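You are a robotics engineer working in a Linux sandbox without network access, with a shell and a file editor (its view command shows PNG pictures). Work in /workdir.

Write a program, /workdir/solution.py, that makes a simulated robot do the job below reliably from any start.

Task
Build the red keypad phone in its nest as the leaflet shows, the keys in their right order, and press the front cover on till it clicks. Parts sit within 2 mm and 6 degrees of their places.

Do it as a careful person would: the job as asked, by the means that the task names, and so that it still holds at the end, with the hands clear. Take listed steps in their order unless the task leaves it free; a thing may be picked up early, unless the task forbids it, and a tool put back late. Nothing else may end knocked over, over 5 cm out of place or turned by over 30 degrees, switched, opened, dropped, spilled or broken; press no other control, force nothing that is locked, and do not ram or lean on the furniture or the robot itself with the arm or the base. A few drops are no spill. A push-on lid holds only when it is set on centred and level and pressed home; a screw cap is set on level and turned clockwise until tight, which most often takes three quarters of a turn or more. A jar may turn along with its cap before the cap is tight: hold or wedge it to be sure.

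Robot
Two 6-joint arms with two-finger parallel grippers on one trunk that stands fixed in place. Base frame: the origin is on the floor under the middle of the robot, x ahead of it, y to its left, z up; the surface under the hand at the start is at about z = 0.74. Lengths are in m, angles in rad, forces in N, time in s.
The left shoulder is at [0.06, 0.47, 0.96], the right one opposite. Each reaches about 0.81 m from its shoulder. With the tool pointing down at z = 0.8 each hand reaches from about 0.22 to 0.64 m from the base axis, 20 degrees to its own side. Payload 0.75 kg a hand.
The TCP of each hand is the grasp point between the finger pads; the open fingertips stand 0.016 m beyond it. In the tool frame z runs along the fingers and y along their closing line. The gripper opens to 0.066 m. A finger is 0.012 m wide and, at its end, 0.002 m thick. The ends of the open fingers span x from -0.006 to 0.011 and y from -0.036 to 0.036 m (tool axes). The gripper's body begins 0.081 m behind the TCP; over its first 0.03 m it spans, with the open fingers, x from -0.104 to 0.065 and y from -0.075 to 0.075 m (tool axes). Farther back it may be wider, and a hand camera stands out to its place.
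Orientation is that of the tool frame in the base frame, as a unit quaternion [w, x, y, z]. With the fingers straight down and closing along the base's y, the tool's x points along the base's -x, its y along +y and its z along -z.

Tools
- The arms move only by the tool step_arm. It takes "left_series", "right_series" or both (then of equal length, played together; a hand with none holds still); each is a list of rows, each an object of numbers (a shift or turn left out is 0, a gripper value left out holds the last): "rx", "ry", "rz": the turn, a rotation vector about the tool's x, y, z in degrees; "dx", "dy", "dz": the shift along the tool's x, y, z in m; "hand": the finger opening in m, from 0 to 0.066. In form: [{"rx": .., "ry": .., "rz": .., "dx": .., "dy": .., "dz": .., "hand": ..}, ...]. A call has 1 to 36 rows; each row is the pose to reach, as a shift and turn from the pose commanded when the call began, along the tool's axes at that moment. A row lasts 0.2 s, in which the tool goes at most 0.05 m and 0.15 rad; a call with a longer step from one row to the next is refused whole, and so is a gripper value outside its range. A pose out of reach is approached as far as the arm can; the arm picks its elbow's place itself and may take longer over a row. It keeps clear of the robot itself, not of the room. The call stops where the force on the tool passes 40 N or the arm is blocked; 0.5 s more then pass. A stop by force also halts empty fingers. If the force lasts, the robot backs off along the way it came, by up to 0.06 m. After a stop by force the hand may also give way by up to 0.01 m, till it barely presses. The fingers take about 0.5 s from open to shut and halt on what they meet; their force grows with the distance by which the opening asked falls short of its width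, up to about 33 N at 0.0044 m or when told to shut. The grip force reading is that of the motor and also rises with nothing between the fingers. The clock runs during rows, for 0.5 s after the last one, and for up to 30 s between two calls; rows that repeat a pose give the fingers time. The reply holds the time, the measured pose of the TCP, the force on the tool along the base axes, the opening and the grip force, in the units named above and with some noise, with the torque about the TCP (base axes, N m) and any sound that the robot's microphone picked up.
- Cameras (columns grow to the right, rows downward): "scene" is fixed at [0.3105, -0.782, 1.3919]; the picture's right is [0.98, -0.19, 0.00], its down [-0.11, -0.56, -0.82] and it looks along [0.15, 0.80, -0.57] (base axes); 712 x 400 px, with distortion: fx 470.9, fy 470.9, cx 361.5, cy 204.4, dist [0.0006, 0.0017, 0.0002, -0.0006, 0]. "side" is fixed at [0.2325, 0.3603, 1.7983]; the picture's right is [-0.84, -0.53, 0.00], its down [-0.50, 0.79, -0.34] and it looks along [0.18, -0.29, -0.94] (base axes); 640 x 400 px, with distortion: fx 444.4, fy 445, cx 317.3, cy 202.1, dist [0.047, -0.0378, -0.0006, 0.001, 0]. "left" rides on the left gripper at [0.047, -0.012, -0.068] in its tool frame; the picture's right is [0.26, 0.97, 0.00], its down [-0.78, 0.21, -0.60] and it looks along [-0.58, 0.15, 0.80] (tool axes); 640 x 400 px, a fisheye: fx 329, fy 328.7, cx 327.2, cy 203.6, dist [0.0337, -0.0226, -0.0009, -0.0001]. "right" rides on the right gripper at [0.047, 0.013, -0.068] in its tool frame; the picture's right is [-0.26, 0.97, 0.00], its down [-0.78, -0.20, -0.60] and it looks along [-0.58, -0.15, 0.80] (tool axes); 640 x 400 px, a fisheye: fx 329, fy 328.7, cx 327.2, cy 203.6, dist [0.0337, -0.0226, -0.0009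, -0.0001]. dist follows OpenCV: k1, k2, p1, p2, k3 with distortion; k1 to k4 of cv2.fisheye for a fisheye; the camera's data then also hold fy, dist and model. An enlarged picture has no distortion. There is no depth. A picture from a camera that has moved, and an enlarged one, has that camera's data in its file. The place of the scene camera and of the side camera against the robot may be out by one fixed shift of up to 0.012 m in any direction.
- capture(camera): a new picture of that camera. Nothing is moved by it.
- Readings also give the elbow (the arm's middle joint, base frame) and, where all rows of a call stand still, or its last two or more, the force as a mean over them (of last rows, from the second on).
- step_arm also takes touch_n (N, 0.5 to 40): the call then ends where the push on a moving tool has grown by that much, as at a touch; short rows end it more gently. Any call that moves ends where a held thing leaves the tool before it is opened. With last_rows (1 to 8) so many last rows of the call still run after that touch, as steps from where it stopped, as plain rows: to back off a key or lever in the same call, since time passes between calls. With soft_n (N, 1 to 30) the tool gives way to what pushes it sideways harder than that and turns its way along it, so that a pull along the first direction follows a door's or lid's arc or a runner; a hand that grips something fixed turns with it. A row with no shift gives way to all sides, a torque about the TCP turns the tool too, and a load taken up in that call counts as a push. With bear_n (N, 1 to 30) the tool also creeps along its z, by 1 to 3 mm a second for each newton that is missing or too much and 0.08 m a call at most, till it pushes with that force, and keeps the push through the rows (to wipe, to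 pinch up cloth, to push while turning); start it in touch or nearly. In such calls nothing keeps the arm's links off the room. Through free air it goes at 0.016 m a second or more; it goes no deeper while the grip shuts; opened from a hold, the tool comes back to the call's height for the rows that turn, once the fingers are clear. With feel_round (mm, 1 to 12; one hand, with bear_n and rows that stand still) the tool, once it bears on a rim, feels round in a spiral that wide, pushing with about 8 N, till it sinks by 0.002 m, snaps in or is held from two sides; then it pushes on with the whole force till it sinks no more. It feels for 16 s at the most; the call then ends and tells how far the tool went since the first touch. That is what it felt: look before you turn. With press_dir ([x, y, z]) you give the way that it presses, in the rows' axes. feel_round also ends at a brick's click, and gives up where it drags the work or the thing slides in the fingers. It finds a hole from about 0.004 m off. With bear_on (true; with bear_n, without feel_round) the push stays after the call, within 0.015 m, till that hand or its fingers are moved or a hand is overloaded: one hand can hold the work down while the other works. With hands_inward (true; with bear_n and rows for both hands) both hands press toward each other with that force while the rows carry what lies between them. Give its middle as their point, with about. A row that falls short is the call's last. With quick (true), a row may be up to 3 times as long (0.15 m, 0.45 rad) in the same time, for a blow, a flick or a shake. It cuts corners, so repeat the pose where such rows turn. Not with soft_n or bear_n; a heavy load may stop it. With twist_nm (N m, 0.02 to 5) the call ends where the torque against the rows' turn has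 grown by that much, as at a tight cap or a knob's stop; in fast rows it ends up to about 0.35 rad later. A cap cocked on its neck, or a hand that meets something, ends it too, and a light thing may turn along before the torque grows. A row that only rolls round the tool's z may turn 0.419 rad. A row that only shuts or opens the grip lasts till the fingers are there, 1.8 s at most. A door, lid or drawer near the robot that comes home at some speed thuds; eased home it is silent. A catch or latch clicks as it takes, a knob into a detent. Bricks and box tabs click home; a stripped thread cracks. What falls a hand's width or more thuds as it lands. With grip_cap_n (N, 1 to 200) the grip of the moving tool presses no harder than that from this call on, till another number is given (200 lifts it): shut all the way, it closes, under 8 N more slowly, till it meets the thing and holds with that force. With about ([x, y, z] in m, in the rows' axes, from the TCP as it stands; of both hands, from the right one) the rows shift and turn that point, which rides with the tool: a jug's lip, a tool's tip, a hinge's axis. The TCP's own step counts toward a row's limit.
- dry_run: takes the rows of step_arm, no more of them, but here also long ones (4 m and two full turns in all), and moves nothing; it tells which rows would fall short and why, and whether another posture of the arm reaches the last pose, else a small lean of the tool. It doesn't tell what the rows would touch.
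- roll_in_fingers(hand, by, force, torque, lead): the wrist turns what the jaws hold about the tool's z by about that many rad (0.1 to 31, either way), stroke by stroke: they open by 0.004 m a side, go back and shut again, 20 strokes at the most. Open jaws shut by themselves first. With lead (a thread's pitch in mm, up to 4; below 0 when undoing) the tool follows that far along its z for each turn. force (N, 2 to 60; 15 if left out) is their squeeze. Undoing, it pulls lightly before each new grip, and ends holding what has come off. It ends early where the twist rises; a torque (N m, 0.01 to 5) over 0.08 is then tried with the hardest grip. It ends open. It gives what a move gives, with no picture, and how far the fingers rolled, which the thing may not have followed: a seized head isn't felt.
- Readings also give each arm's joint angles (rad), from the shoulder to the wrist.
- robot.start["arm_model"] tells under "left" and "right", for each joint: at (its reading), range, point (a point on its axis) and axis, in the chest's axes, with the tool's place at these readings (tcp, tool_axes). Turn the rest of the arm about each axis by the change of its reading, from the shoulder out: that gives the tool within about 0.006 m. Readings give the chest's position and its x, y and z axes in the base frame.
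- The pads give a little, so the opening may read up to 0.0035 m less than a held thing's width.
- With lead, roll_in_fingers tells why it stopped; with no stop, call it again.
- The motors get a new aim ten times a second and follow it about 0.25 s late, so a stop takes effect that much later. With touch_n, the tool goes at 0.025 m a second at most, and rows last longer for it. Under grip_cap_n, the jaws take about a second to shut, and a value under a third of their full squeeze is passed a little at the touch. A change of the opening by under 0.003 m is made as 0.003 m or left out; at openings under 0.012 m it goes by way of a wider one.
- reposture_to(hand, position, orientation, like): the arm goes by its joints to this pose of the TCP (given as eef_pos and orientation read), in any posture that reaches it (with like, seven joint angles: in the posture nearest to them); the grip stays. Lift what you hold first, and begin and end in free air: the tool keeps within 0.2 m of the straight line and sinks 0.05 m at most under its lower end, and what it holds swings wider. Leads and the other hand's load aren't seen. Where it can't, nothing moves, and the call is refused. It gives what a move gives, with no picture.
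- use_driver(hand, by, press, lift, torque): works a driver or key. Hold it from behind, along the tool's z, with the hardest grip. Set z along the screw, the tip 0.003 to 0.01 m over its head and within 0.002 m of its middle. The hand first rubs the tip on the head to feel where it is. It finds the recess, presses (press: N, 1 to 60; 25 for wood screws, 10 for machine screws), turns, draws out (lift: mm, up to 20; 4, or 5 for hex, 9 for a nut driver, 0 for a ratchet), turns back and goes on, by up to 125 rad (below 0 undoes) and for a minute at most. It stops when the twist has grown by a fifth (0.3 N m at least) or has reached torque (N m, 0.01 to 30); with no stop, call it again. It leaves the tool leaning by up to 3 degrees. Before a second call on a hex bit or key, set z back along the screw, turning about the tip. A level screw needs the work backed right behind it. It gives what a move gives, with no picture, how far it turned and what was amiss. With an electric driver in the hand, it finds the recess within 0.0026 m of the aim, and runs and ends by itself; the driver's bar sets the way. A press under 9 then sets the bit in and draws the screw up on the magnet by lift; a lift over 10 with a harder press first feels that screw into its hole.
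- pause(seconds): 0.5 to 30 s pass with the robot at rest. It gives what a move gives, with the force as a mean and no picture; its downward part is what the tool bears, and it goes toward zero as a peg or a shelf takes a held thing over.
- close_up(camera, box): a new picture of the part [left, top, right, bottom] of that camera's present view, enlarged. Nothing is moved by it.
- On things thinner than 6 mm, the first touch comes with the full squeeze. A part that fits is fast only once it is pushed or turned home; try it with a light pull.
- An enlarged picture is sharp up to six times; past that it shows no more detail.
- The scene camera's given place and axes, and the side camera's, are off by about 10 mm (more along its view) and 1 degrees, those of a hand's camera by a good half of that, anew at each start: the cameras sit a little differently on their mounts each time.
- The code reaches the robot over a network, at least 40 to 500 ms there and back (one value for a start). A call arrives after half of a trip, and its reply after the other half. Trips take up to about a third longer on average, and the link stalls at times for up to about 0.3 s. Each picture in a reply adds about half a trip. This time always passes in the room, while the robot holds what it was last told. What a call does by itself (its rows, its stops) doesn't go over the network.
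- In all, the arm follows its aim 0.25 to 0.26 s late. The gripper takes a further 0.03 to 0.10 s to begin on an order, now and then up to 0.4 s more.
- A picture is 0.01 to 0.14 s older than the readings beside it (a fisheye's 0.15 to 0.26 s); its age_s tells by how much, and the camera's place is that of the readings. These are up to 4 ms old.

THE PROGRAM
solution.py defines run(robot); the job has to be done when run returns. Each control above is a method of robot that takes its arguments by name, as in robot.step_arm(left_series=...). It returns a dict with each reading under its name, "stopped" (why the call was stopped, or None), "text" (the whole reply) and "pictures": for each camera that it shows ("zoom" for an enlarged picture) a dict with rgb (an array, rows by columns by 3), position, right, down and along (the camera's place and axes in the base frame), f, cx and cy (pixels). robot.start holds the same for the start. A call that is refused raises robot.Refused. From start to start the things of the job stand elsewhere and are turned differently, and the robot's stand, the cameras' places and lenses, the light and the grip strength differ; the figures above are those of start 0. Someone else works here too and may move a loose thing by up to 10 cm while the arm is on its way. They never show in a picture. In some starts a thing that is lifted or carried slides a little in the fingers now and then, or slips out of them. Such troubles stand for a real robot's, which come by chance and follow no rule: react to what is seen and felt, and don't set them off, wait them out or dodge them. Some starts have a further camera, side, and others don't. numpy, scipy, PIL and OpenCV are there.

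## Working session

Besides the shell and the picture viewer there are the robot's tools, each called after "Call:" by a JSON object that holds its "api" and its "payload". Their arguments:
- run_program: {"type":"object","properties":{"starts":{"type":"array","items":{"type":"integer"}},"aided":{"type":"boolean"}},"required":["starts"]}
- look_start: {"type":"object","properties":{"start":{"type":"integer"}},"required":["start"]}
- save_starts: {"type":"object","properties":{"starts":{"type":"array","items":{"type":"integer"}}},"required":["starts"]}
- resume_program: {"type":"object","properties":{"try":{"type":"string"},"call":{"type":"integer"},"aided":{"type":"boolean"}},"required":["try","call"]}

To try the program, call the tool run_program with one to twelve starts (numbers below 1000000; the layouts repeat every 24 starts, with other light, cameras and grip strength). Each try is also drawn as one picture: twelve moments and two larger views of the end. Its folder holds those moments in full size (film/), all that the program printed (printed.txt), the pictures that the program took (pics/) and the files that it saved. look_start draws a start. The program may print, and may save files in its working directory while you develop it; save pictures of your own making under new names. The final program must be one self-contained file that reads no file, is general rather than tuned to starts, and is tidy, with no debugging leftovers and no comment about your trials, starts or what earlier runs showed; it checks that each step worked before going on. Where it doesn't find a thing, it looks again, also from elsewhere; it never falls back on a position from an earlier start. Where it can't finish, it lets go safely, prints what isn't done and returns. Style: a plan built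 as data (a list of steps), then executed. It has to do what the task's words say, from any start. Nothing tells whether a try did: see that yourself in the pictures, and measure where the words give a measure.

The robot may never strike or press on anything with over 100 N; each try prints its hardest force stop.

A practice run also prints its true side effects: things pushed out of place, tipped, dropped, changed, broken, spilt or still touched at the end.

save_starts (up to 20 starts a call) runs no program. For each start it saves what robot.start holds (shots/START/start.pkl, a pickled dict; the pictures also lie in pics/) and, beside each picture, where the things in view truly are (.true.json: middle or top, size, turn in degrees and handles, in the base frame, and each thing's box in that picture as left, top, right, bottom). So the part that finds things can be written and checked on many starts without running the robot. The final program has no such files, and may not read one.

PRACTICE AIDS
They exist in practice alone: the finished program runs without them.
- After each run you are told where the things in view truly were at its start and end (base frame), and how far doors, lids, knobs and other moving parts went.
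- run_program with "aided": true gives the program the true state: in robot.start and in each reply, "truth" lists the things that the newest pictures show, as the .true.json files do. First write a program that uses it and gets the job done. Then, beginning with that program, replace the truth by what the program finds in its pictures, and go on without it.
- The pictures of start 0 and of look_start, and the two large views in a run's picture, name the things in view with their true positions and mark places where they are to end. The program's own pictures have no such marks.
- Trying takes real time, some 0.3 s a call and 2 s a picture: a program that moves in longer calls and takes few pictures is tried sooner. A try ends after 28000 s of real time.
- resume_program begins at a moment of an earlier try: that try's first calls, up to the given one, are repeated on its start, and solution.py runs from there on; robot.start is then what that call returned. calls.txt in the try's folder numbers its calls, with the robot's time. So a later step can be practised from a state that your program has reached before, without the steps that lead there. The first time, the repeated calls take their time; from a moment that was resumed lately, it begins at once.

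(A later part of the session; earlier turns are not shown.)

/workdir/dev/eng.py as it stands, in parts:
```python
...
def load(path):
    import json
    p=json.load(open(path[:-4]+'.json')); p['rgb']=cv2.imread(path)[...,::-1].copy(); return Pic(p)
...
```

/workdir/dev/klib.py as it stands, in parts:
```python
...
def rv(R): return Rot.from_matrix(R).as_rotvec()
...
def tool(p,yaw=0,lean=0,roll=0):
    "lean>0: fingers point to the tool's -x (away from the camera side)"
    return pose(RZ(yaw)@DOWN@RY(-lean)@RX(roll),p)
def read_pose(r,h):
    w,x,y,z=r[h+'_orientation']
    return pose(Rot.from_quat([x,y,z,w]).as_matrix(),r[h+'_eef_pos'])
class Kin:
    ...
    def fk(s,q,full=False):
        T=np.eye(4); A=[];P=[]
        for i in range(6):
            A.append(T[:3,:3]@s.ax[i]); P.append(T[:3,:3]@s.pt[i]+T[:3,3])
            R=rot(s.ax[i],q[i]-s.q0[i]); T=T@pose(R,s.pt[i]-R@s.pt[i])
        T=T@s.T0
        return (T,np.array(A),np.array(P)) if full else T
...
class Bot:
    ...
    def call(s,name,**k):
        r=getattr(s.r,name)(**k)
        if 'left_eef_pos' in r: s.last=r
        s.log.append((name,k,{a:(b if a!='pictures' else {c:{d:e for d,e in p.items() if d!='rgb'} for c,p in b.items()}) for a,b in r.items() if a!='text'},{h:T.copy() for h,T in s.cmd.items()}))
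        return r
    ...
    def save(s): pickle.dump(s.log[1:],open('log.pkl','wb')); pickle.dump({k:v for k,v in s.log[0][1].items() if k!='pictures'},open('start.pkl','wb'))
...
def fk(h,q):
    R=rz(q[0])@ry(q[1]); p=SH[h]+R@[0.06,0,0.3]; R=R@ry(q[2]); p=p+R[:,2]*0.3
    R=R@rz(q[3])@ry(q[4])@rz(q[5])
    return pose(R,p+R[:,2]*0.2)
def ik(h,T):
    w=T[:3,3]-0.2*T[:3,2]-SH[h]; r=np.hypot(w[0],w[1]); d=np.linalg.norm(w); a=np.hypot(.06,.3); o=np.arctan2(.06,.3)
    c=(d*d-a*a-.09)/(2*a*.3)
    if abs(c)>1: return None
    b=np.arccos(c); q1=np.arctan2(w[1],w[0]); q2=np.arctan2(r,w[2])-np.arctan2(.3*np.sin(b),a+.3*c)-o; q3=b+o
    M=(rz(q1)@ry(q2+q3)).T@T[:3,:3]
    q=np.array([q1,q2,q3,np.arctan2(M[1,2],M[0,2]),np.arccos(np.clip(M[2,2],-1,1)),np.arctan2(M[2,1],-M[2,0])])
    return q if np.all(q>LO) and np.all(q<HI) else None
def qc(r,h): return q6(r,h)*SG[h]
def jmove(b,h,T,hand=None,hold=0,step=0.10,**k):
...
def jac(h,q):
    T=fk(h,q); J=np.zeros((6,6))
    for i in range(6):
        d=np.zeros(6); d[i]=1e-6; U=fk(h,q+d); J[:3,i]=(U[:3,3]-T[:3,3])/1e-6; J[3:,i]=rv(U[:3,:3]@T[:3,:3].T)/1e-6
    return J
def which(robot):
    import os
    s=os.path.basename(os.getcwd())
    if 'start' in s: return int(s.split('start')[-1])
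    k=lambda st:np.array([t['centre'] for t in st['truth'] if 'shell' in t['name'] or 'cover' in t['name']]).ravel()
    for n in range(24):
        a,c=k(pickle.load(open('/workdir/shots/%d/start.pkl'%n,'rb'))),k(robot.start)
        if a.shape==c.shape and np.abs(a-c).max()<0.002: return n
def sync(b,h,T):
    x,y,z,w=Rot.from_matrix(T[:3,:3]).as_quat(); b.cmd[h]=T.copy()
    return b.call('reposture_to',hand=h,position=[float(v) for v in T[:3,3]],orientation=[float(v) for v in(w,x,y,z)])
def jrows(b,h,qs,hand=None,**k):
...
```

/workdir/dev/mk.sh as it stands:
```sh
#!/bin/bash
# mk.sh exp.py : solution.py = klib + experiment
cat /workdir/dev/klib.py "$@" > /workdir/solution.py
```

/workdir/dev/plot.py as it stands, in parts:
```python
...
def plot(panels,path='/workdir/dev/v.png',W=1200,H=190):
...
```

Call:
{"api": "run_program", "payload": {"starts": [0,1,2], "aided": true}}

```text
start 0: the program ran to its end; ended at 284 s after 315 calls; force stops 0; side effects: none; picture: runs/011_start0/film.png
truly, at the start (base frame, m): red back shell middle [0.371, 0.086, 0.746], turned 10.0 degrees; white battery middle [0.564, 0.243, 0.743], turned -117.0 degrees; ringer speaker middle [0.49, 0.282, 0.753], turned -90.0 degrees; keypad board middle [0.591, 0.426, 0.748], turned -82.0 degrees; small display middle [0.632, -0.037, 0.753], turned -75.0 degrees; earpiece middle [0.49, 0.382, 0.753], turned -90.0 degrees; key frame middle [0.439, -0.035, 0.741], turned -70.0 degrees; call key row middle [0.611, -0.109, 0.752], turned -104.0 degrees; key row one to three middle [0.407, -0.105, 0.743], turned -115.0 degrees; key row four to six middle [0.652, -0.168, 0.743], turned -87.0 degrees; key row seven to nine middle [0.467, -0.126, 0.754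], turned -92.0 degrees; star key row middle [0.493, -0.11, 0.752], turned -86.0 degrees; red front cover middle [0.631, -0.313, 0.744], turned -146.0 degrees
truly, at the end (base frame, m): red back shell middle [0.371, 0.086, 0.746], turned 10.0 degrees; white battery middle [0.564, 0.243, 0.743], turned -117.0 degrees; ringer speaker middle [0.49, 0.282, 0.753], turned -90.0 degrees; keypad board middle [0.591, 0.426, 0.748], turned -82.0 degrees; small display middle [0.632, -0.037, 0.753], turned -75.0 degrees; earpiece middle [0.49, 0.382, 0.753], turned -90.0 degrees; key frame middle [0.439, -0.035, 0.741], turned -70.0 degrees; call key row middle [0.611, -0.109, 0.752], turned -104.0 degrees; key row one to three middle [0.407, -0.105, 0.743], turned -115.0 degrees; key row four to six middle [0.652, -0.168, 0.743], turned -87.0 degrees; key row seven to nine middle [0.467, -0.126, 0.754], turned -92.0 degrees; star key row middle [0.493, -0.11, 0.752], turned -86.0 degrees; red front cover middle [0.631, -0.313, 0.744], turned -146.0 degrees; leaflet middle [0.792, 0.123, 0.873], turned -85.0 degrees
0 /workdir/runs/011_start0
time: 6.0
left_eef_pos: [0.5269, 0.0541, 0.8002]
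left_orientation: [0.151, 0.376, 0.912, -0.064]
left_force: [-11.2, 10.4, 1.3]
left_torque: [-0.14, -0.14, 0.0]
left_opening: 0.0659
left_grasp_force:

start 1: the program crashed; ended at 66 s after 43 calls; force stops 0; side effects: none; picture: runs/011_start1/film.png
truly, at the start (base frame, m): red back shell middle [0.552, 0.138, 0.746], turned -89.0 degrees; white battery middle [0.663, 0.219, 0.743], turned -66.0 degrees; ringer speaker middle [0.49, 0.232, 0.753], turned -90.0 degrees; vibration motor middle [0.49, 0.282, 0.753], turned -90.0 degrees; keypad board middle [0.601, 0.345, 0.752], turned -84.0 degrees; small display middle [0.662, -0.083, 0.749], turned -66.0 degrees; earpiece middle [0.49, 0.333, 0.753], turned -90.0 degrees; key frame middle [0.522, -0.08, 0.752], turned -102.0 degrees; call key row middle [0.59, -0.11, 0.743], turned -110.0 degrees; key row one to three middle [0.397, -0.059, 0.743], turned -123.0 degrees; key row four to six middle [0.61, -0.217, 0.743], turned -67.0 degrees; key row seven to nine middle [0.443, -0.147, 0.743], turned -126.0 degrees; star key row middle [0.565, -0.197, 0.751], turned -79.0 degrees; red front cover middle [0.651, -0.357, 0.744], turned -111.0 degrees
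truly, at the end (base frame, m): red back shell middle [0.552, 0.138, 0.746], turned -89.0 degrees; white battery middle [0.663, 0.219, 0.743], turned -66.0 degrees; ringer speaker middle [0.49, 0.232, 0.753], turned -90.0 degrees; keypad board middle [0.601, 0.345, 0.752], turned -84.0 degrees; small display middle [0.662, -0.083, 0.749], turned -66.0 degrees; key frame middle [0.522, -0.08, 0.752], turned -102.0 degrees; call key row middle [0.59, -0.11, 0.743], turned -110.0 degrees; key row one to three middle [0.397, -0.059, 0.743], turned -123.0 degrees; key row four to six middle [0.61, -0.217, 0.743], turned -67.0 degrees; key row seven to nine middle [0.443, -0.147, 0.743], turned -126.0 degrees; star key row middle [0.565, -0.197, 0.751], turned -79.0 degrees; red front cover middle [0.651, -0.357, 0.744], turned -111.0 degrees; leaflet middle [0.819, 0.027, 0.873], turned -90.0 degrees
1 /workdir/runs/011_start1
time: 5.5
left_eef_pos: [0.527, 0.0547, 0.8004]
left_orientation: [0.152, 0.377, 0.911, -0.064]
left_force: [-11.5, 10.7, 0.5]
left_torque: [-0.15, -0.13, -0.01]
left_opening: 0.0661
left_grasp_force:
Traceback (most recent call last):
  File "solution.py", line 156, in run
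    jrows(b,h,[g-d*1.3-e[1]*2]*2+[g-d]*2+[g-d*(1-k/m) for k in range(1,m+1)])
    ~~~~~^^^^^^^^^^^^^^^^^^^^^^^^^^^^^^^^^^^^^^^^^^^^^^^^^^^^^^^^^^^^^^^^^^^^
  File "solution.py", line 140, in jrows
    return b.call('step_arm',**{h+'_series':rows},**k)
           ~~~~~~^^^^^^^^^^^^^^^^^^^^^^^^^^^^^^^^^^^^^
  File "solution.py", line 39, in call
    r=getattr(s.r,name)(**k)
Refused: row 1 steps farther than a row can; nothing moved

start 2: the program crashed; ended at 83 s after 28 calls; force stops 0; side effects: none; picture: runs/011_start2/film.png
truly, at the start (base frame, m): red back shell middle [0.353, 0.219, 0.746], turned -13.0 degrees; white battery middle [0.547, 0.154, 0.743], turned -126.0 degrees; ringer speaker middle [0.49, 0.232, 0.753], turned -90.0 degrees; vibration motor middle [0.49, 0.282, 0.753], turned -90.0 degrees; keypad board middle [0.697, 0.319, 0.747], turned -83.0 degrees; small display middle [0.627, -0.07, 0.751], turned -91.0 degrees; earpiece middle [0.491, 0.337, 0.753], turned -88.0 degrees; key frame middle [0.537, -0.108, 0.75], turned -92.0 degrees; call key row middle [0.701, -0.149, 0.743], turned -89.0 degrees; key row one to three middle [0.393, -0.069, 0.743], turned -121.0 degrees; key row four to six middle [0.557, -0.252, 0.743], turned -108.0 degrees; key row seven to nine middle [0.672, -0.1, 0.743], turned -81.0 degrees; star key row middle [0.416, -0.169, 0.743], turned -80.0 degrees; red front cover middle [0.632, -0.3, 0.744], turned 166.0 degrees
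truly, at the end (base frame, m): red back shell middle [0.353, 0.219, 0.746], turned -13.0 degrees; white battery middle [0.547, 0.154, 0.743], turned -126.0 degrees; ringer speaker middle [0.49, 0.232, 0.753], turned -90.0 degrees; vibration motor middle [0.49, 0.282, 0.753], turned -90.0 degrees; keypad board middle [0.697, 0.319, 0.747], turned -83.0 degrees; small display middle [0.627, -0.07, 0.751], turned -91.0 degrees; earpiece middle [0.491, 0.337, 0.753], turned -88.0 degrees; key frame middle [0.537, -0.108, 0.75], turned -92.0 degrees; call key row middle [0.701, -0.149, 0.743], turned -89.0 degrees; key row one to three middle [0.393, -0.069, 0.743], turned -121.0 degrees; key row four to six middle [0.557, -0.252, 0.743], turned -108.0 degrees; key row seven to nine middle [0.672, -0.1, 0.743], turned -81.0 degrees; star key row middle [0.416, -0.169, 0.743], turned -80.0 degrees; red front cover middle [0.632, -0.3, 0.744], turned 166.0 degrees; leaflet middle [0.818, 0.046, 0.873], turned -90.0 degrees
2 /workdir/runs/011_start2
time: 5.6
left_eef_pos: [0.5271, 0.0546, 0.8013]
left_orientation: [0.152, 0.378, 0.911, -0.064]
left_force: [-12.3, 11.7, 1.7]
left_torque: [-0.16, -0.08, -0.03]
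left_opening: 0.066
left_grasp_force:
Traceback (most recent call last):
  File "solution.py", line 164, in run
    jrows(b,h,[g+A*amp*(-1)**k*dec**k for k in range(12)]+[g])
    ~~~~~^^^^^^^^^^^^^^^^^^^^^^^^^^^^^^^^^^^^^^^^^^^^^^^^^^^^^
  File "solution.py", line 140, in jrows
    return b.call('step_arm',**{h+'_series':rows},**k)
           ~~~~~~^^^^^^^^^^^^^^^^^^^^^^^^^^^^^^^^^^^^^
  File "solution.py", line 39, in call
    r=getattr(s.r,name)(**k)
Refused: row 2 steps farther than a row can; nothing moved
```

```bash
cd /workdir; cat > dev/an3.py <<'E'
import sys,glob; sys.path.insert(0,'/workdir/dev')
from klib import *; from plot import plot
L=pickle.load(open(sys.argv[1]+'/log.pkl','rb'))
h='left'; k=[i for i,l in enumerate(L) if l[0]=='reposture_to'][0]; L=[l for l in L[k:] if 'time' in l[2]]
C=np.degrees([ik(h,l[3][h]) for l in L]); Q=np.degrees([qc(l[2],h) for l in L]); Q2=np.degrees([ik(h,read_pose(l[2],h)) for l in L])
P=np.array([l[2][h+'_eef_pos'] for l in L])*1e3
plot([('q%d cmd red, read green, ik(eef) blue'%j,[C[:,j]-C[0,j],Q[:,j]-C[0,j],Q2[:,j]-C[0,j]]) for j in (0,1,2,4)]+[('P',list((P-P[0]).T))],H=200,W=1500)
E
python3 dev/an3.py runs/011_start0
```

```text
(no output)
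```

View /workdir/dev/v.png

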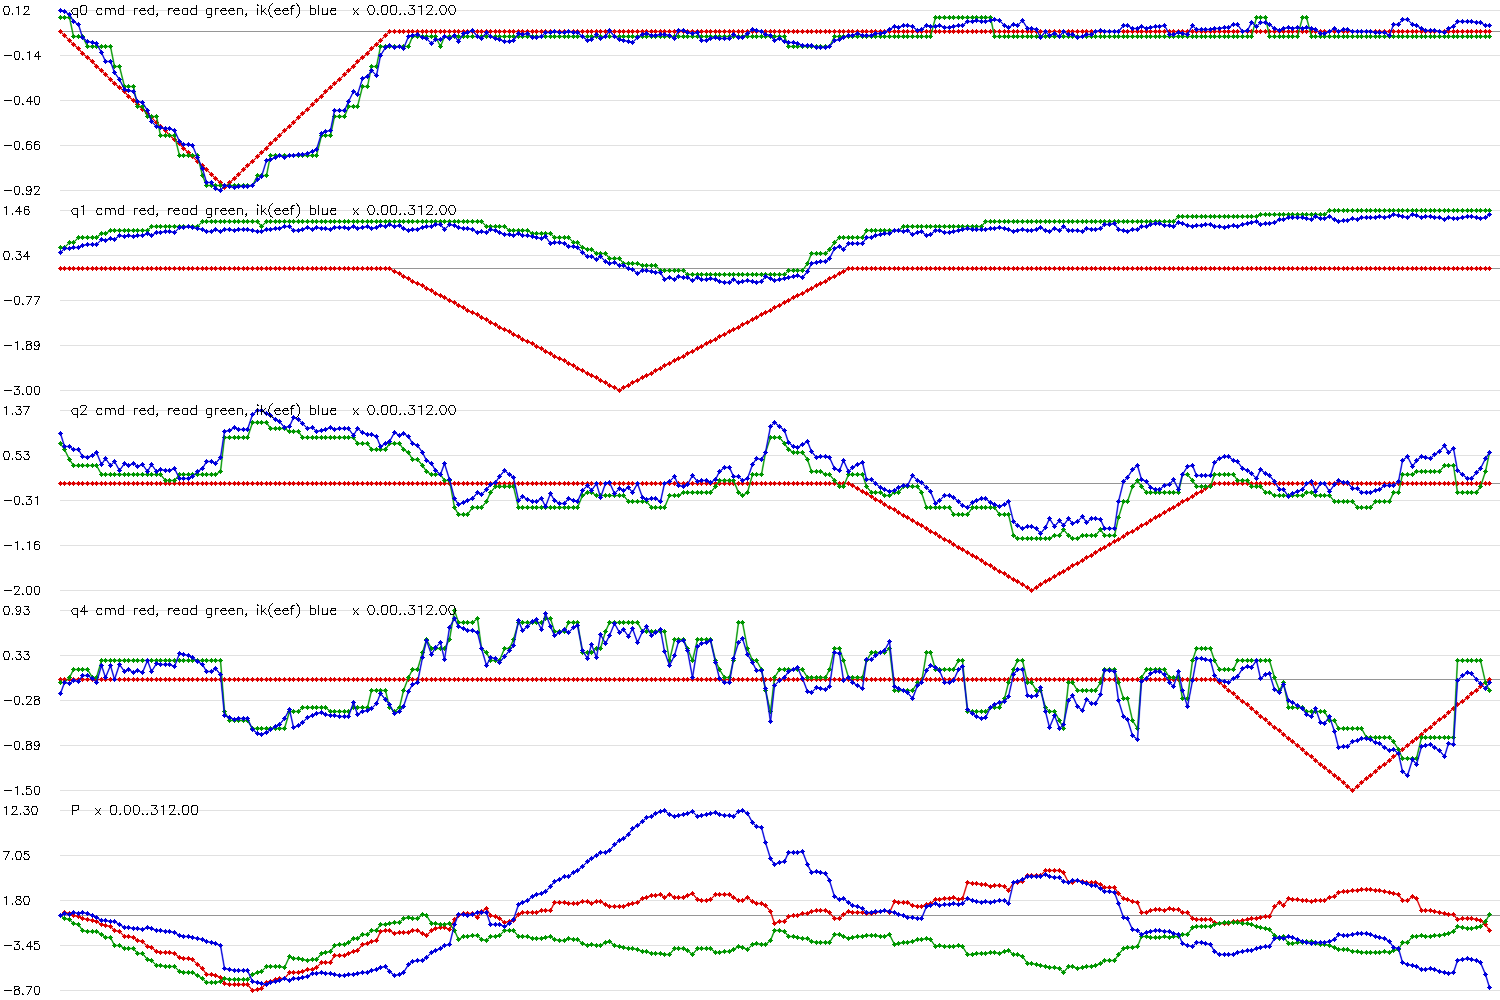

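```bash
cd /workdir; cat > dev/an4.py <<'E'
import sys,glob; sys.path.insert(0,'/workdir/dev')
from klib import *; from plot import plot
L=pickle.load(open(sys.argv[1]+'/log.pkl','rb'))
h='left'; k=[i for i,l in enumerate(L) if l[0]=='reposture_to'][0]; L=[l for l in L[k:] if 'time' in l[2]]
C=np.degrees([ik(h,l[3][h]) for l in L]); Q=np.degrees([qc(l[2],h) for l in L]); Q2=np.degrees([ik(h,read_pose(l[2],h)) for l in L])
F=np.array([jac(h,qc(l[2],h)).T@np.r_[l[2][h+'_force'],l[2][h+'_torque']] for l in L])
P=[]
for j in (0,1,2,3,4,5): P+=[('q%d read-cmd, torque'%j,[Q[:,j]-C[:,j],F[:,j]*[1,.3,.5,1,1,1][j]])]
plot(P,H=170,W=1500)
print(L[5][2].keys())
E
python3 dev/an4.py runs/011_start0
```

```text
dict_keys(['stopped', 'time', 'left_eef_pos', 'left_orientation', 'left_force', 'left_torque', 'left_opening', 'left_grasp_force', 'left_joint angles', 'left_elbow', 'right_eef_pos', 'right_orientation', 'right_force', 'right_torque', 'right_opening', 'right_grasp_force', 'right_joint angles', 'right_elbow', "left joints allow a turn about the tool's z of", 'chest position', 'chest axes', 'truth', 'pictures'])
```

View /workdir/dev/v.png

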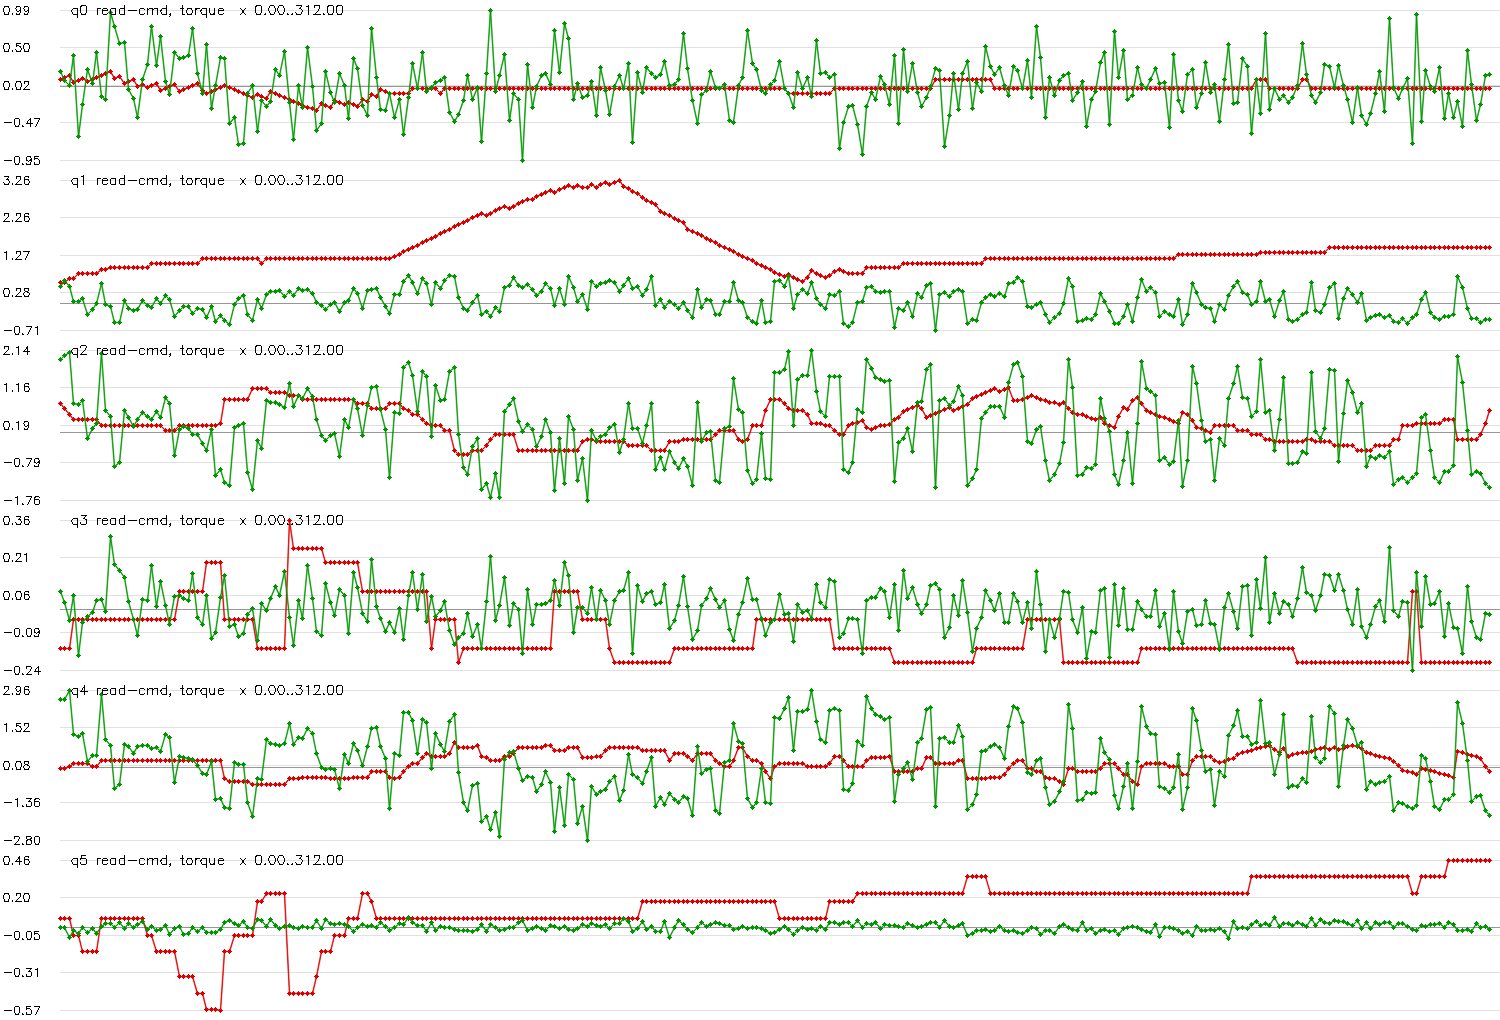

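```bash
cd /workdir; cat > dev/t.py <<'E'
import sys,glob; sys.path.insert(0,'/workdir/dev')
from klib import *
np.set_printoptions(linewidth=200,suppress=True,precision=2)
L=pickle.load(open('runs/011_start0/log.pkl','rb'))
h='left'; k=[i for i,l in enumerate(L) if l[0]=='reposture_to'][0]; L=[l for l in L[k:] if 'time' in l[2]]
for i in list(range(32,40))+list(range(108,130))+list(range(228,236)):
    r=L[i][2]; q=qc(r,h); T=read_pose(r,h); U=fk(h,q); C=L[i][3][h]
    print(i,r['time'],np.degrees(q-ik(h,C)),'p-cmd',(T[:3,3]-C[:3,3])*1e3,'fk-p',(U[:3,3]-T[:3,3])*1e3,np.degrees(rv(U[:3,:3]@T[:3,:3].T)),r['left_elbow'])
E
python3 dev/t.py
```

```text
32 34.4 [-0.09  1.17  0.17  0.19  0.25 -0.57] p-cmd [ -4.09   2.82 -12.8 ] fk-p [ 0.16  0.08 -1.36] [ 0.2   0.01 -0.1 ] [0.266, 0.282, 1.085]
33 35.2 [-0.07  1.17  0.17  0.19  0.25 -0.57] p-cmd [ -3.9    3.02 -12.9 ] fk-p [ 0.16  0.08 -1.26] [ 0.2   0.01 -0.1 ] [0.266, 0.282, 1.085]
34 36.1 [-0.04  1.17  0.17  0.19  0.25 -0.57] p-cmd [ -3.82   3.23 -13.1 ] fk-p [ 0.26  0.08 -1.06] [ 0.08  0.06 -0.01] [0.266, 0.282, 1.085]
35 37.0 [-0.02  1.17  0.22  0.19  0.25 -0.57] p-cmd [ -3.83   3.53 -13.3 ] fk-p [ 0.25  0.18 -1.2 ] [ 0.11  0.1  -0.01] [0.266, 0.282, 1.085]
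36 37.9 [ 0.01  1.17  0.85 -0.04 -0.44 -0.17] p-cmd [ -4.34   4.03 -16.  ] fk-p [-0.13  0.06 -1.53] [ 0.09  0.1  -0.03] [0.266, 0.282, 1.085]
37 38.8 [-0.02  1.17  0.85 -0.04 -0.56 -0.17] p-cmd [ -4.63   3.73 -16.1 ] fk-p [ 0.26 -0.09 -1.31] [0.   0.04 0.13] [0.266, 0.282, 1.085]
38 39.7 [-0.04  1.17  0.85 -0.04 -0.56 -0.05] p-cmd [ -4.92   3.53 -16.2 ] fk-p [ 0.36 -0.09 -1.21] [0.03 0.01 0.02] [0.266, 0.282, 1.085]
39 40.5 [-0.07  1.17  0.85 -0.04 -0.56 -0.05] p-cmd [ -5.     3.32 -16.2 ] fk-p [ 0.26 -0.09 -1.21] [0.03 0.01 0.02] [0.266, 0.282, 1.085]
108 102.2 [-0.03  2.93 -0.46  0.07  0.65  0.06] p-cmd [ -5.51   4.74 -29.66] fk-p [ 0.05 -0.17 -0.58] [ 0.09 -0.02 -0.05] [0.2689, 0.2861, 1.0871]
109 103.1 [-0.03  2.99 -0.46  0.07  0.65  0.06] p-cmd [ -5.6    4.73 -30.13] fk-p [ 0.05 -0.07 -0.78] [ 0.09 -0.02 -0.05] [0.2689, 0.2861, 1.0871]
110 104.0 [-0.03  3.05 -0.46  0.07  0.65  0.06] p-cmd [ -5.7    4.82 -30.49] fk-p [ 0.05 -0.07 -1.08] [ 0.09 -0.02 -0.05] [0.2689, 0.2861, 1.0871]
111 104.9 [-0.03  3.11 -0.46  0.07  0.76  0.06] p-cmd [ -5.9    5.1  -31.06] fk-p [-0.14 -0.02 -1.31] [ 0.16  0.06 -0.05] [0.2681, 0.2861, 1.087]
112 105.8 [-0.03  3.06 -0.46  0.07  0.76  0.06] p-cmd [ -6.     5.09 -31.33] fk-p [ 0.09 -0.13 -0.46] [ 0.09 -0.02 -0.05] [0.268, 0.2862, 1.088]
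113 106.6 [-0.03  3.12 -0.46  0.07  0.76  0.06] p-cmd [ -6.09   5.17 -31.69] fk-p [ 0.09 -0.13 -0.76] [ 0.09 -0.02 -0.05] [0.268, 0.2862, 1.088]
114 107.5 [-0.03  3.06 -0.24 -0.04  0.36  0.06] p-cmd [ -5.99   4.76 -31.96] fk-p [ 0.08 -0.19 -0.83] [ 0.03 -0.01 -0.11] [0.268, 0.2862, 1.088]
115 108.4 [-0.03  3.07 -0.18 -0.04  0.36  0.06] p-cmd [ -6.09   4.64 -32.02] fk-p [-0.02  0.1  -1.16] [ 0.07  0.1  -0.11] [0.2678, 0.2859, 1.089]
116 109.3 [-0.03  3.13 -0.18 -0.04  0.36  0.06] p-cmd [ -6.38   4.83 -32.39] fk-p [ 0.18 -0.   -1.46] [ 0.03 -0.01 -0.11] [0.2678, 0.2859, 1.089]
117 110.2 [-0.03  3.07 -0.24 -0.04  0.42  0.06] p-cmd [ -6.28   4.81 -32.66] fk-p [ 0.28 -0.17 -0.31] [ 0.1  -0.03 -0.1 ] [0.2678, 0.2859, 1.089]
118 111.1 [-0.03  3.13 -0.24 -0.04  0.42  0.06] p-cmd [ -6.37   4.89 -33.02] fk-p [ 0.28 -0.17 -0.61] [-0.05 -0.09 -0.11] [0.268, 0.2869, 1.0889]
119 112.0 [-0.03  3.19 -0.24 -0.04  0.65  0.06] p-cmd [ -6.76   5.37 -33.69] fk-p [ 0.   -0.08 -0.88] [ 0.1   0.08 -0.12] [0.268, 0.2869, 1.0889]
120 112.9 [-0.03  3.14 -0.24 -0.16  0.76  0.06] p-cmd [ -7.16   5.56 -34.06] fk-p [ 0.04 -0.38 -0.04] [ 0.08  0.   -0.06] [0.268, 0.2869, 1.0889]
121 113.8 [-0.03  3.2  -0.24 -0.21  0.76  0.06] p-cmd [ -7.25   5.14 -34.03] fk-p [-0.07  0.   -0.74] [ 0.04  0.04 -0.04] [0.2681, 0.2869, 1.09]
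122 114.7 [-0.03  3.26 -0.24 -0.21  0.76  0.06] p-cmd [ -7.24   5.12 -34.29] fk-p [-0.17  0.1  -1.14] [ 0.08  0.14 -0.05] [0.2681, 0.2869, 1.09]
123 115.6 [-0.03  3.08 -0.24 -0.21  0.76  0.06] p-cmd [ -7.15   4.94 -33.33] fk-p [ 0.06  0.   -0.18] [ 0.01  0.06 -0.05] [0.2681, 0.2869, 1.09]
124 116.5 [-0.03  3.02 -0.35 -0.21  0.76  0.06] p-cmd [ -6.86   4.76 -32.16] fk-p [ 0.28 -0.27  0.02] [-0.03  0.08 -0.06] [0.2681, 0.2869, 1.09]
125 117.4 [-0.03  2.96 -0.35 -0.21  0.76  0.06] p-cmd [ -6.66   4.57 -30.89] fk-p [ 0.18 -0.17 -0.58] [-0.03  0.08 -0.06] [0.2681, 0.2869, 1.09]
126 118.2 [-0.03  2.9  -0.35 -0.21  0.76  0.06] p-cmd [ -6.47   4.39 -29.82] fk-p [ 0.08 -0.07 -0.98] [ 0.12  0.14 -0.05] [0.2671, 0.2869, 1.0899]
127 119.1 [-0.03  2.78 -0.35 -0.21  0.65  0.18] p-cmd [ -5.88   4.11 -28.66] fk-p [-0.02 -0.21 -0.72] [ 0.04 -0.   -0.11] [0.2671, 0.2869, 1.0899]
128 120.0 [-0.03  2.72 -0.35 -0.21  0.65  0.18] p-cmd [ -5.68   4.03 -27.59] fk-p [-0.12 -0.21 -1.12] [ 0.04 -0.   -0.11] [0.2669, 0.287, 1.0911]
129 120.9 [-0.03  2.66 -0.46 -0.21  0.65  0.18] p-cmd [ -5.39   3.74 -26.72] fk-p [ 0.1  -0.38 -0.61] [ 0.01  0.02 -0.11] [0.2669, 0.287, 1.0911]
228 209.0 [-0.03  1.17  0.22 -0.21  0.13  0.23] p-cmd [ -4.15   2.73 -14.47] fk-p [ 0.11 -0.43 -0.02] [ 0.   -0.05 -0.04] [0.269, 0.2849, 1.085]
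229 209.9 [-0.03  1.17  0.17 -0.21  0.13  0.23] p-cmd [ -3.97   2.58 -14.15] fk-p [ 0.11 -0.43 -0.02] [ 0.   -0.05 -0.04] [0.269, 0.2849, 1.085]
230 210.8 [-0.03  1.17  0.12 -0.21  0.13  0.23] p-cmd [ -3.79   2.42 -13.94] fk-p [ 0.11 -0.43  0.08] [ 0.   -0.05 -0.04] [0.269, 0.2849, 1.085]
231 211.8 [-0.03  1.17  0.41 -0.21 -0.04  0.23] p-cmd [ -4.31   2.86 -14.93] fk-p [-0.03 -0.27 -0.53] [ 0.12  0.07 -0.04] [0.269, 0.2849, 1.085]
232 212.6 [-0.03  1.17  0.65 -0.21 -0.27  0.23] p-cmd [ -4.73   3.5  -16.21] fk-p [ 0.07 -0.62 -0.41] [ 0.12  0.01 -0.02] [0.269, 0.2849, 1.085]
233 213.5 [-0.03  1.17  0.6  -0.21 -0.27  0.23] p-cmd [ -4.65   3.44 -16.  ] fk-p [ 0.17 -0.72 -0.31] [ 0.12  0.01 -0.02] [0.269, 0.2849, 1.085]
234 214.4 [-0.03  1.17  0.84 -0.21 -0.56  0.23] p-cmd [ -4.77   3.28 -16.99] fk-p [ 0.12 -0.38 -0.43] [ 0.12  0.01 -0.01] [0.269, 0.2849, 1.085]
235 215.3 [-0.03  1.17  0.9  -0.21 -0.67  0.23] p-cmd [ -4.69   3.23 -16.88] fk-p [ 0.08 -0.34 -0.8 ] [ 0.12  0.01 -0.01] [0.269, 0.2849, 1.085]
```

```bash
cd /workdir; cat > dev/e6.py <<'E'
def run(robot):
    b=Bot(robot); h='left'; n=which(robot)
    jmove(b,'right',tool([0.35,-0.3,0.95],0,0))
    T=tool([0.53,0.05,0.81],-45,20); jmove(b,h,tool([0.45,0.15,0.88],-45,20)); sync(b,h,T); q=ik(h,T); e=np.eye(6)*np.pi/180
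    if n==0:
        for i in range(30): jrows(b,h,[q])
        for d in(-0.7,0.7,-1.4,0):
            jrows(b,h,[q+e[1]*d])
            for i in range(20): b.call('pause',seconds=0.7)
            for i in range(15): jrows(b,h,[q+e[1]*d])
        for j,d in((2,0.4),(2,-0.4),(0,0.15),(0,-0.15)):
            jrows(b,h,[q+e[j]*d])
            for i in range(15): b.call('pause',seconds=0.7)
    if n==1:
        for d,m in((np.array([0,1.5,0,0,0,0]),1),(np.array([1,2,-1.5,1,1.5,1]),1),(np.array([1,2,-1.5,1,1.5,1]),6),(np.array([1,2,1.5,1,-1.5,1]),3)):
            d=np.radians(d)
            for i in range(22):
                g=q+np.radians(0.03)*max(0,i-7); u=d*1.3+e[1]*2
                jrows(b,h,[g-u/2]+[g-u]*2+[g-d]*2+[g-d*(1-k/m) for k in range(1,m+1)])
            b.save()
    if n==2:
        A=np.radians([0.2,1.2,-0.6,0.3,-0.3,0.3])
        for amp,dec in((1.0,1),(1.5,0.85),(2.2,0.85),(0.7,1)):
            for i in range(20):
                g=q+np.radians(0.04)*(i if i<12 else 23-i)
                jrows(b,h,[g+A*amp*(-1)**k*dec**k for k in range(12)]+[g])
            b.save()
    b.save()
E
dev/mk.sh dev/e6.py
```

```text
(no output)
```

Call:
{"api": "run_program", "payload": {"starts": [0,1,2], "aided": true}}

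```text
start 0: the program ran to its end; ended at 286 s after 241 calls; force stops 0; side effects: none; picture: runs/012_start0/film.png
truly, at the start (base frame, m): red back shell middle [0.371, 0.086, 0.746], turned 10.0 degrees; white battery middle [0.564, 0.243, 0.743], turned -117.0 degrees; ringer speaker middle [0.49, 0.282, 0.753], turned -90.0 degrees; keypad board middle [0.591, 0.426, 0.748], turned -82.0 degrees; small display middle [0.632, -0.037, 0.753], turned -75.0 degrees; earpiece middle [0.49, 0.382, 0.753], turned -90.0 degrees; key frame middle [0.439, -0.035, 0.741], turned -70.0 degrees; call key row middle [0.611, -0.109, 0.752], turned -104.0 degrees; key row one to three middle [0.407, -0.105, 0.743], turned -115.0 degrees; key row four to six middle [0.652, -0.168, 0.743], turned -87.0 degrees; key row seven to nine middle [0.467, -0.126, 0.754], turned -92.0 degrees; star key row middle [0.493, -0.11, 0.752], turned -86.0 degrees; red front cover middle [0.631, -0.313, 0.744], turned -146.0 degrees
truly, at the end (base frame, m): red back shell middle [0.371, 0.086, 0.746], turned 10.0 degrees; white battery middle [0.564, 0.243, 0.743], turned -117.0 degrees; ringer speaker middle [0.49, 0.282, 0.753], turned -90.0 degrees; keypad board middle [0.591, 0.426, 0.748], turned -82.0 degrees; small display middle [0.632, -0.037, 0.753], turned -75.0 degrees; earpiece middle [0.49, 0.382, 0.753], turned -90.0 degrees; key frame middle [0.439, -0.035, 0.741], turned -70.0 degrees; call key row middle [0.611, -0.109, 0.752], turned -104.0 degrees; key row one to three middle [0.407, -0.105, 0.743], turned -115.0 degrees; key row four to six middle [0.652, -0.168, 0.743], turned -87.0 degrees; key row seven to nine middle [0.467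, -0.126, 0.754], turned -92.0 degrees; star key row middle [0.493, -0.11, 0.752], turned -86.0 degrees; red front cover middle [0.631, -0.313, 0.744], turned -146.0 degrees; leaflet middle [0.792, 0.123, 0.873], turned -85.0 degrees

start 1: the program ran to its end; ended at 193 s after 91 calls; force stops 0; side effects: none; picture: runs/012_start1/film.png
truly, at the start (base frame, m): red back shell middle [0.552, 0.138, 0.746], turned -89.0 degrees; white battery middle [0.663, 0.219, 0.743], turned -66.0 degrees; ringer speaker middle [0.49, 0.232, 0.753], turned -90.0 degrees; vibration motor middle [0.49, 0.282, 0.753], turned -90.0 degrees; keypad board middle [0.601, 0.345, 0.752], turned -84.0 degrees; small display middle [0.662, -0.083, 0.749], turned -66.0 degrees; earpiece middle [0.49, 0.333, 0.753], turned -90.0 degrees; key frame middle [0.522, -0.08, 0.752], turned -102.0 degrees; call key row middle [0.59, -0.11, 0.743], turned -110.0 degrees; key row one to three middle [0.397, -0.059, 0.743], turned -123.0 degrees; key row four to six middle [0.61, -0.217, 0.743], turned -67.0 degrees; key row seven to nine middle [0.443, -0.147, 0.743], turned -126.0 degrees; star key row middle [0.565, -0.197, 0.751], turned -79.0 degrees; red front cover middle [0.651, -0.357, 0.744], turned -111.0 degrees
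truly, at the end (base frame, m): red back shell middle [0.552, 0.138, 0.746], turned -89.0 degrees; white battery middle [0.663, 0.219, 0.743], turned -66.0 degrees; ringer speaker middle [0.49, 0.232, 0.753], turned -90.0 degrees; keypad board middle [0.601, 0.345, 0.752], turned -84.0 degrees; small display middle [0.662, -0.083, 0.749], turned -66.0 degrees; key frame middle [0.522, -0.08, 0.752], turned -102.0 degrees; call key row middle [0.59, -0.11, 0.743], turned -110.0 degrees; key row one to three middle [0.397, -0.059, 0.743], turned -123.0 degrees; key row four to six middle [0.61, -0.217, 0.743], turned -67.0 degrees; key row seven to nine middle [0.443, -0.147, 0.743], turned -126.0 degrees; star key row middle [0.565, -0.197, 0.751], turned -79.0 degrees; red front cover middle [0.651, -0.357, 0.744], turned -111.0 degrees; leaflet middle [0.819, 0.027, 0.873], turned -90.0 degrees

start 2: the program ran to its end; ended at 262 s after 83 calls; force stops 0; side effects: none; picture: runs/012_start2/film.png
truly, at the start (base frame, m): red back shell middle [0.353, 0.219, 0.746], turned -13.0 degrees; white battery middle [0.547, 0.154, 0.743], turned -126.0 degrees; ringer speaker middle [0.49, 0.232, 0.753], turned -90.0 degrees; vibration motor middle [0.49, 0.282, 0.753], turned -90.0 degrees; keypad board middle [0.697, 0.319, 0.747], turned -83.0 degrees; small display middle [0.627, -0.07, 0.751], turned -91.0 degrees; earpiece middle [0.491, 0.337, 0.753], turned -88.0 degrees; key frame middle [0.537, -0.108, 0.75], turned -92.0 degrees; call key row middle [0.701, -0.149, 0.743], turned -89.0 degrees; key row one to three middle [0.393, -0.069, 0.743], turned -121.0 degrees; key row four to six middle [0.557, -0.252, 0.743], turned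 -108.0 degrees; key row seven to nine middle [0.672, -0.1, 0.743], turned -81.0 degrees; star key row middle [0.416, -0.169, 0.743], turned -80.0 degrees; red front cover middle [0.632, -0.3, 0.744], turned 166.0 degrees
truly, at the end (base frame, m): red back shell middle [0.353, 0.219, 0.746], turned -13.0 degrees; white battery middle [0.547, 0.154, 0.743], turned -126.0 degrees; ringer speaker middle [0.49, 0.232, 0.753], turned -90.0 degrees; vibration motor middle [0.49, 0.282, 0.753], turned -90.0 degrees; keypad board middle [0.697, 0.319, 0.747], turned -83.0 degrees; small display middle [0.627, -0.07, 0.751], turned -91.0 degrees; earpiece middle [0.491, 0.337, 0.753], turned -88.0 degrees; key frame middle [0.537, -0.108, 0.75], turned -92.0 degrees; call key row middle [0.701, -0.149, 0.743], turned -89.0 degrees; key row one to three middle [0.393, -0.069, 0.743], turned -121.0 degrees; key row four to six middle [0.557, -0.252, 0.743], turned -108.0 degrees; key row seven to nine middle [0.672, -0.1, 0.743], turned -81.0 degrees; star key row middle [0.416, -0.169, 0.743], turned -80.0 degrees; red front cover middle [0.632, -0.3, 0.744], turned 166.0 degrees; leaflet middle [0.818, 0.046, 0.873], turned -90.0 degrees
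```

```bash
cd /workdir; python3 dev/an3.py runs/012_start0; cp dev/v.png dev/v0.png; python3 dev/an3.py runs/012_start1; cp dev/v.png dev/v1.png; python3 dev/an3.py runs/012_start2; cp dev/v.png dev/v2.png
```

```text
(no output)
```

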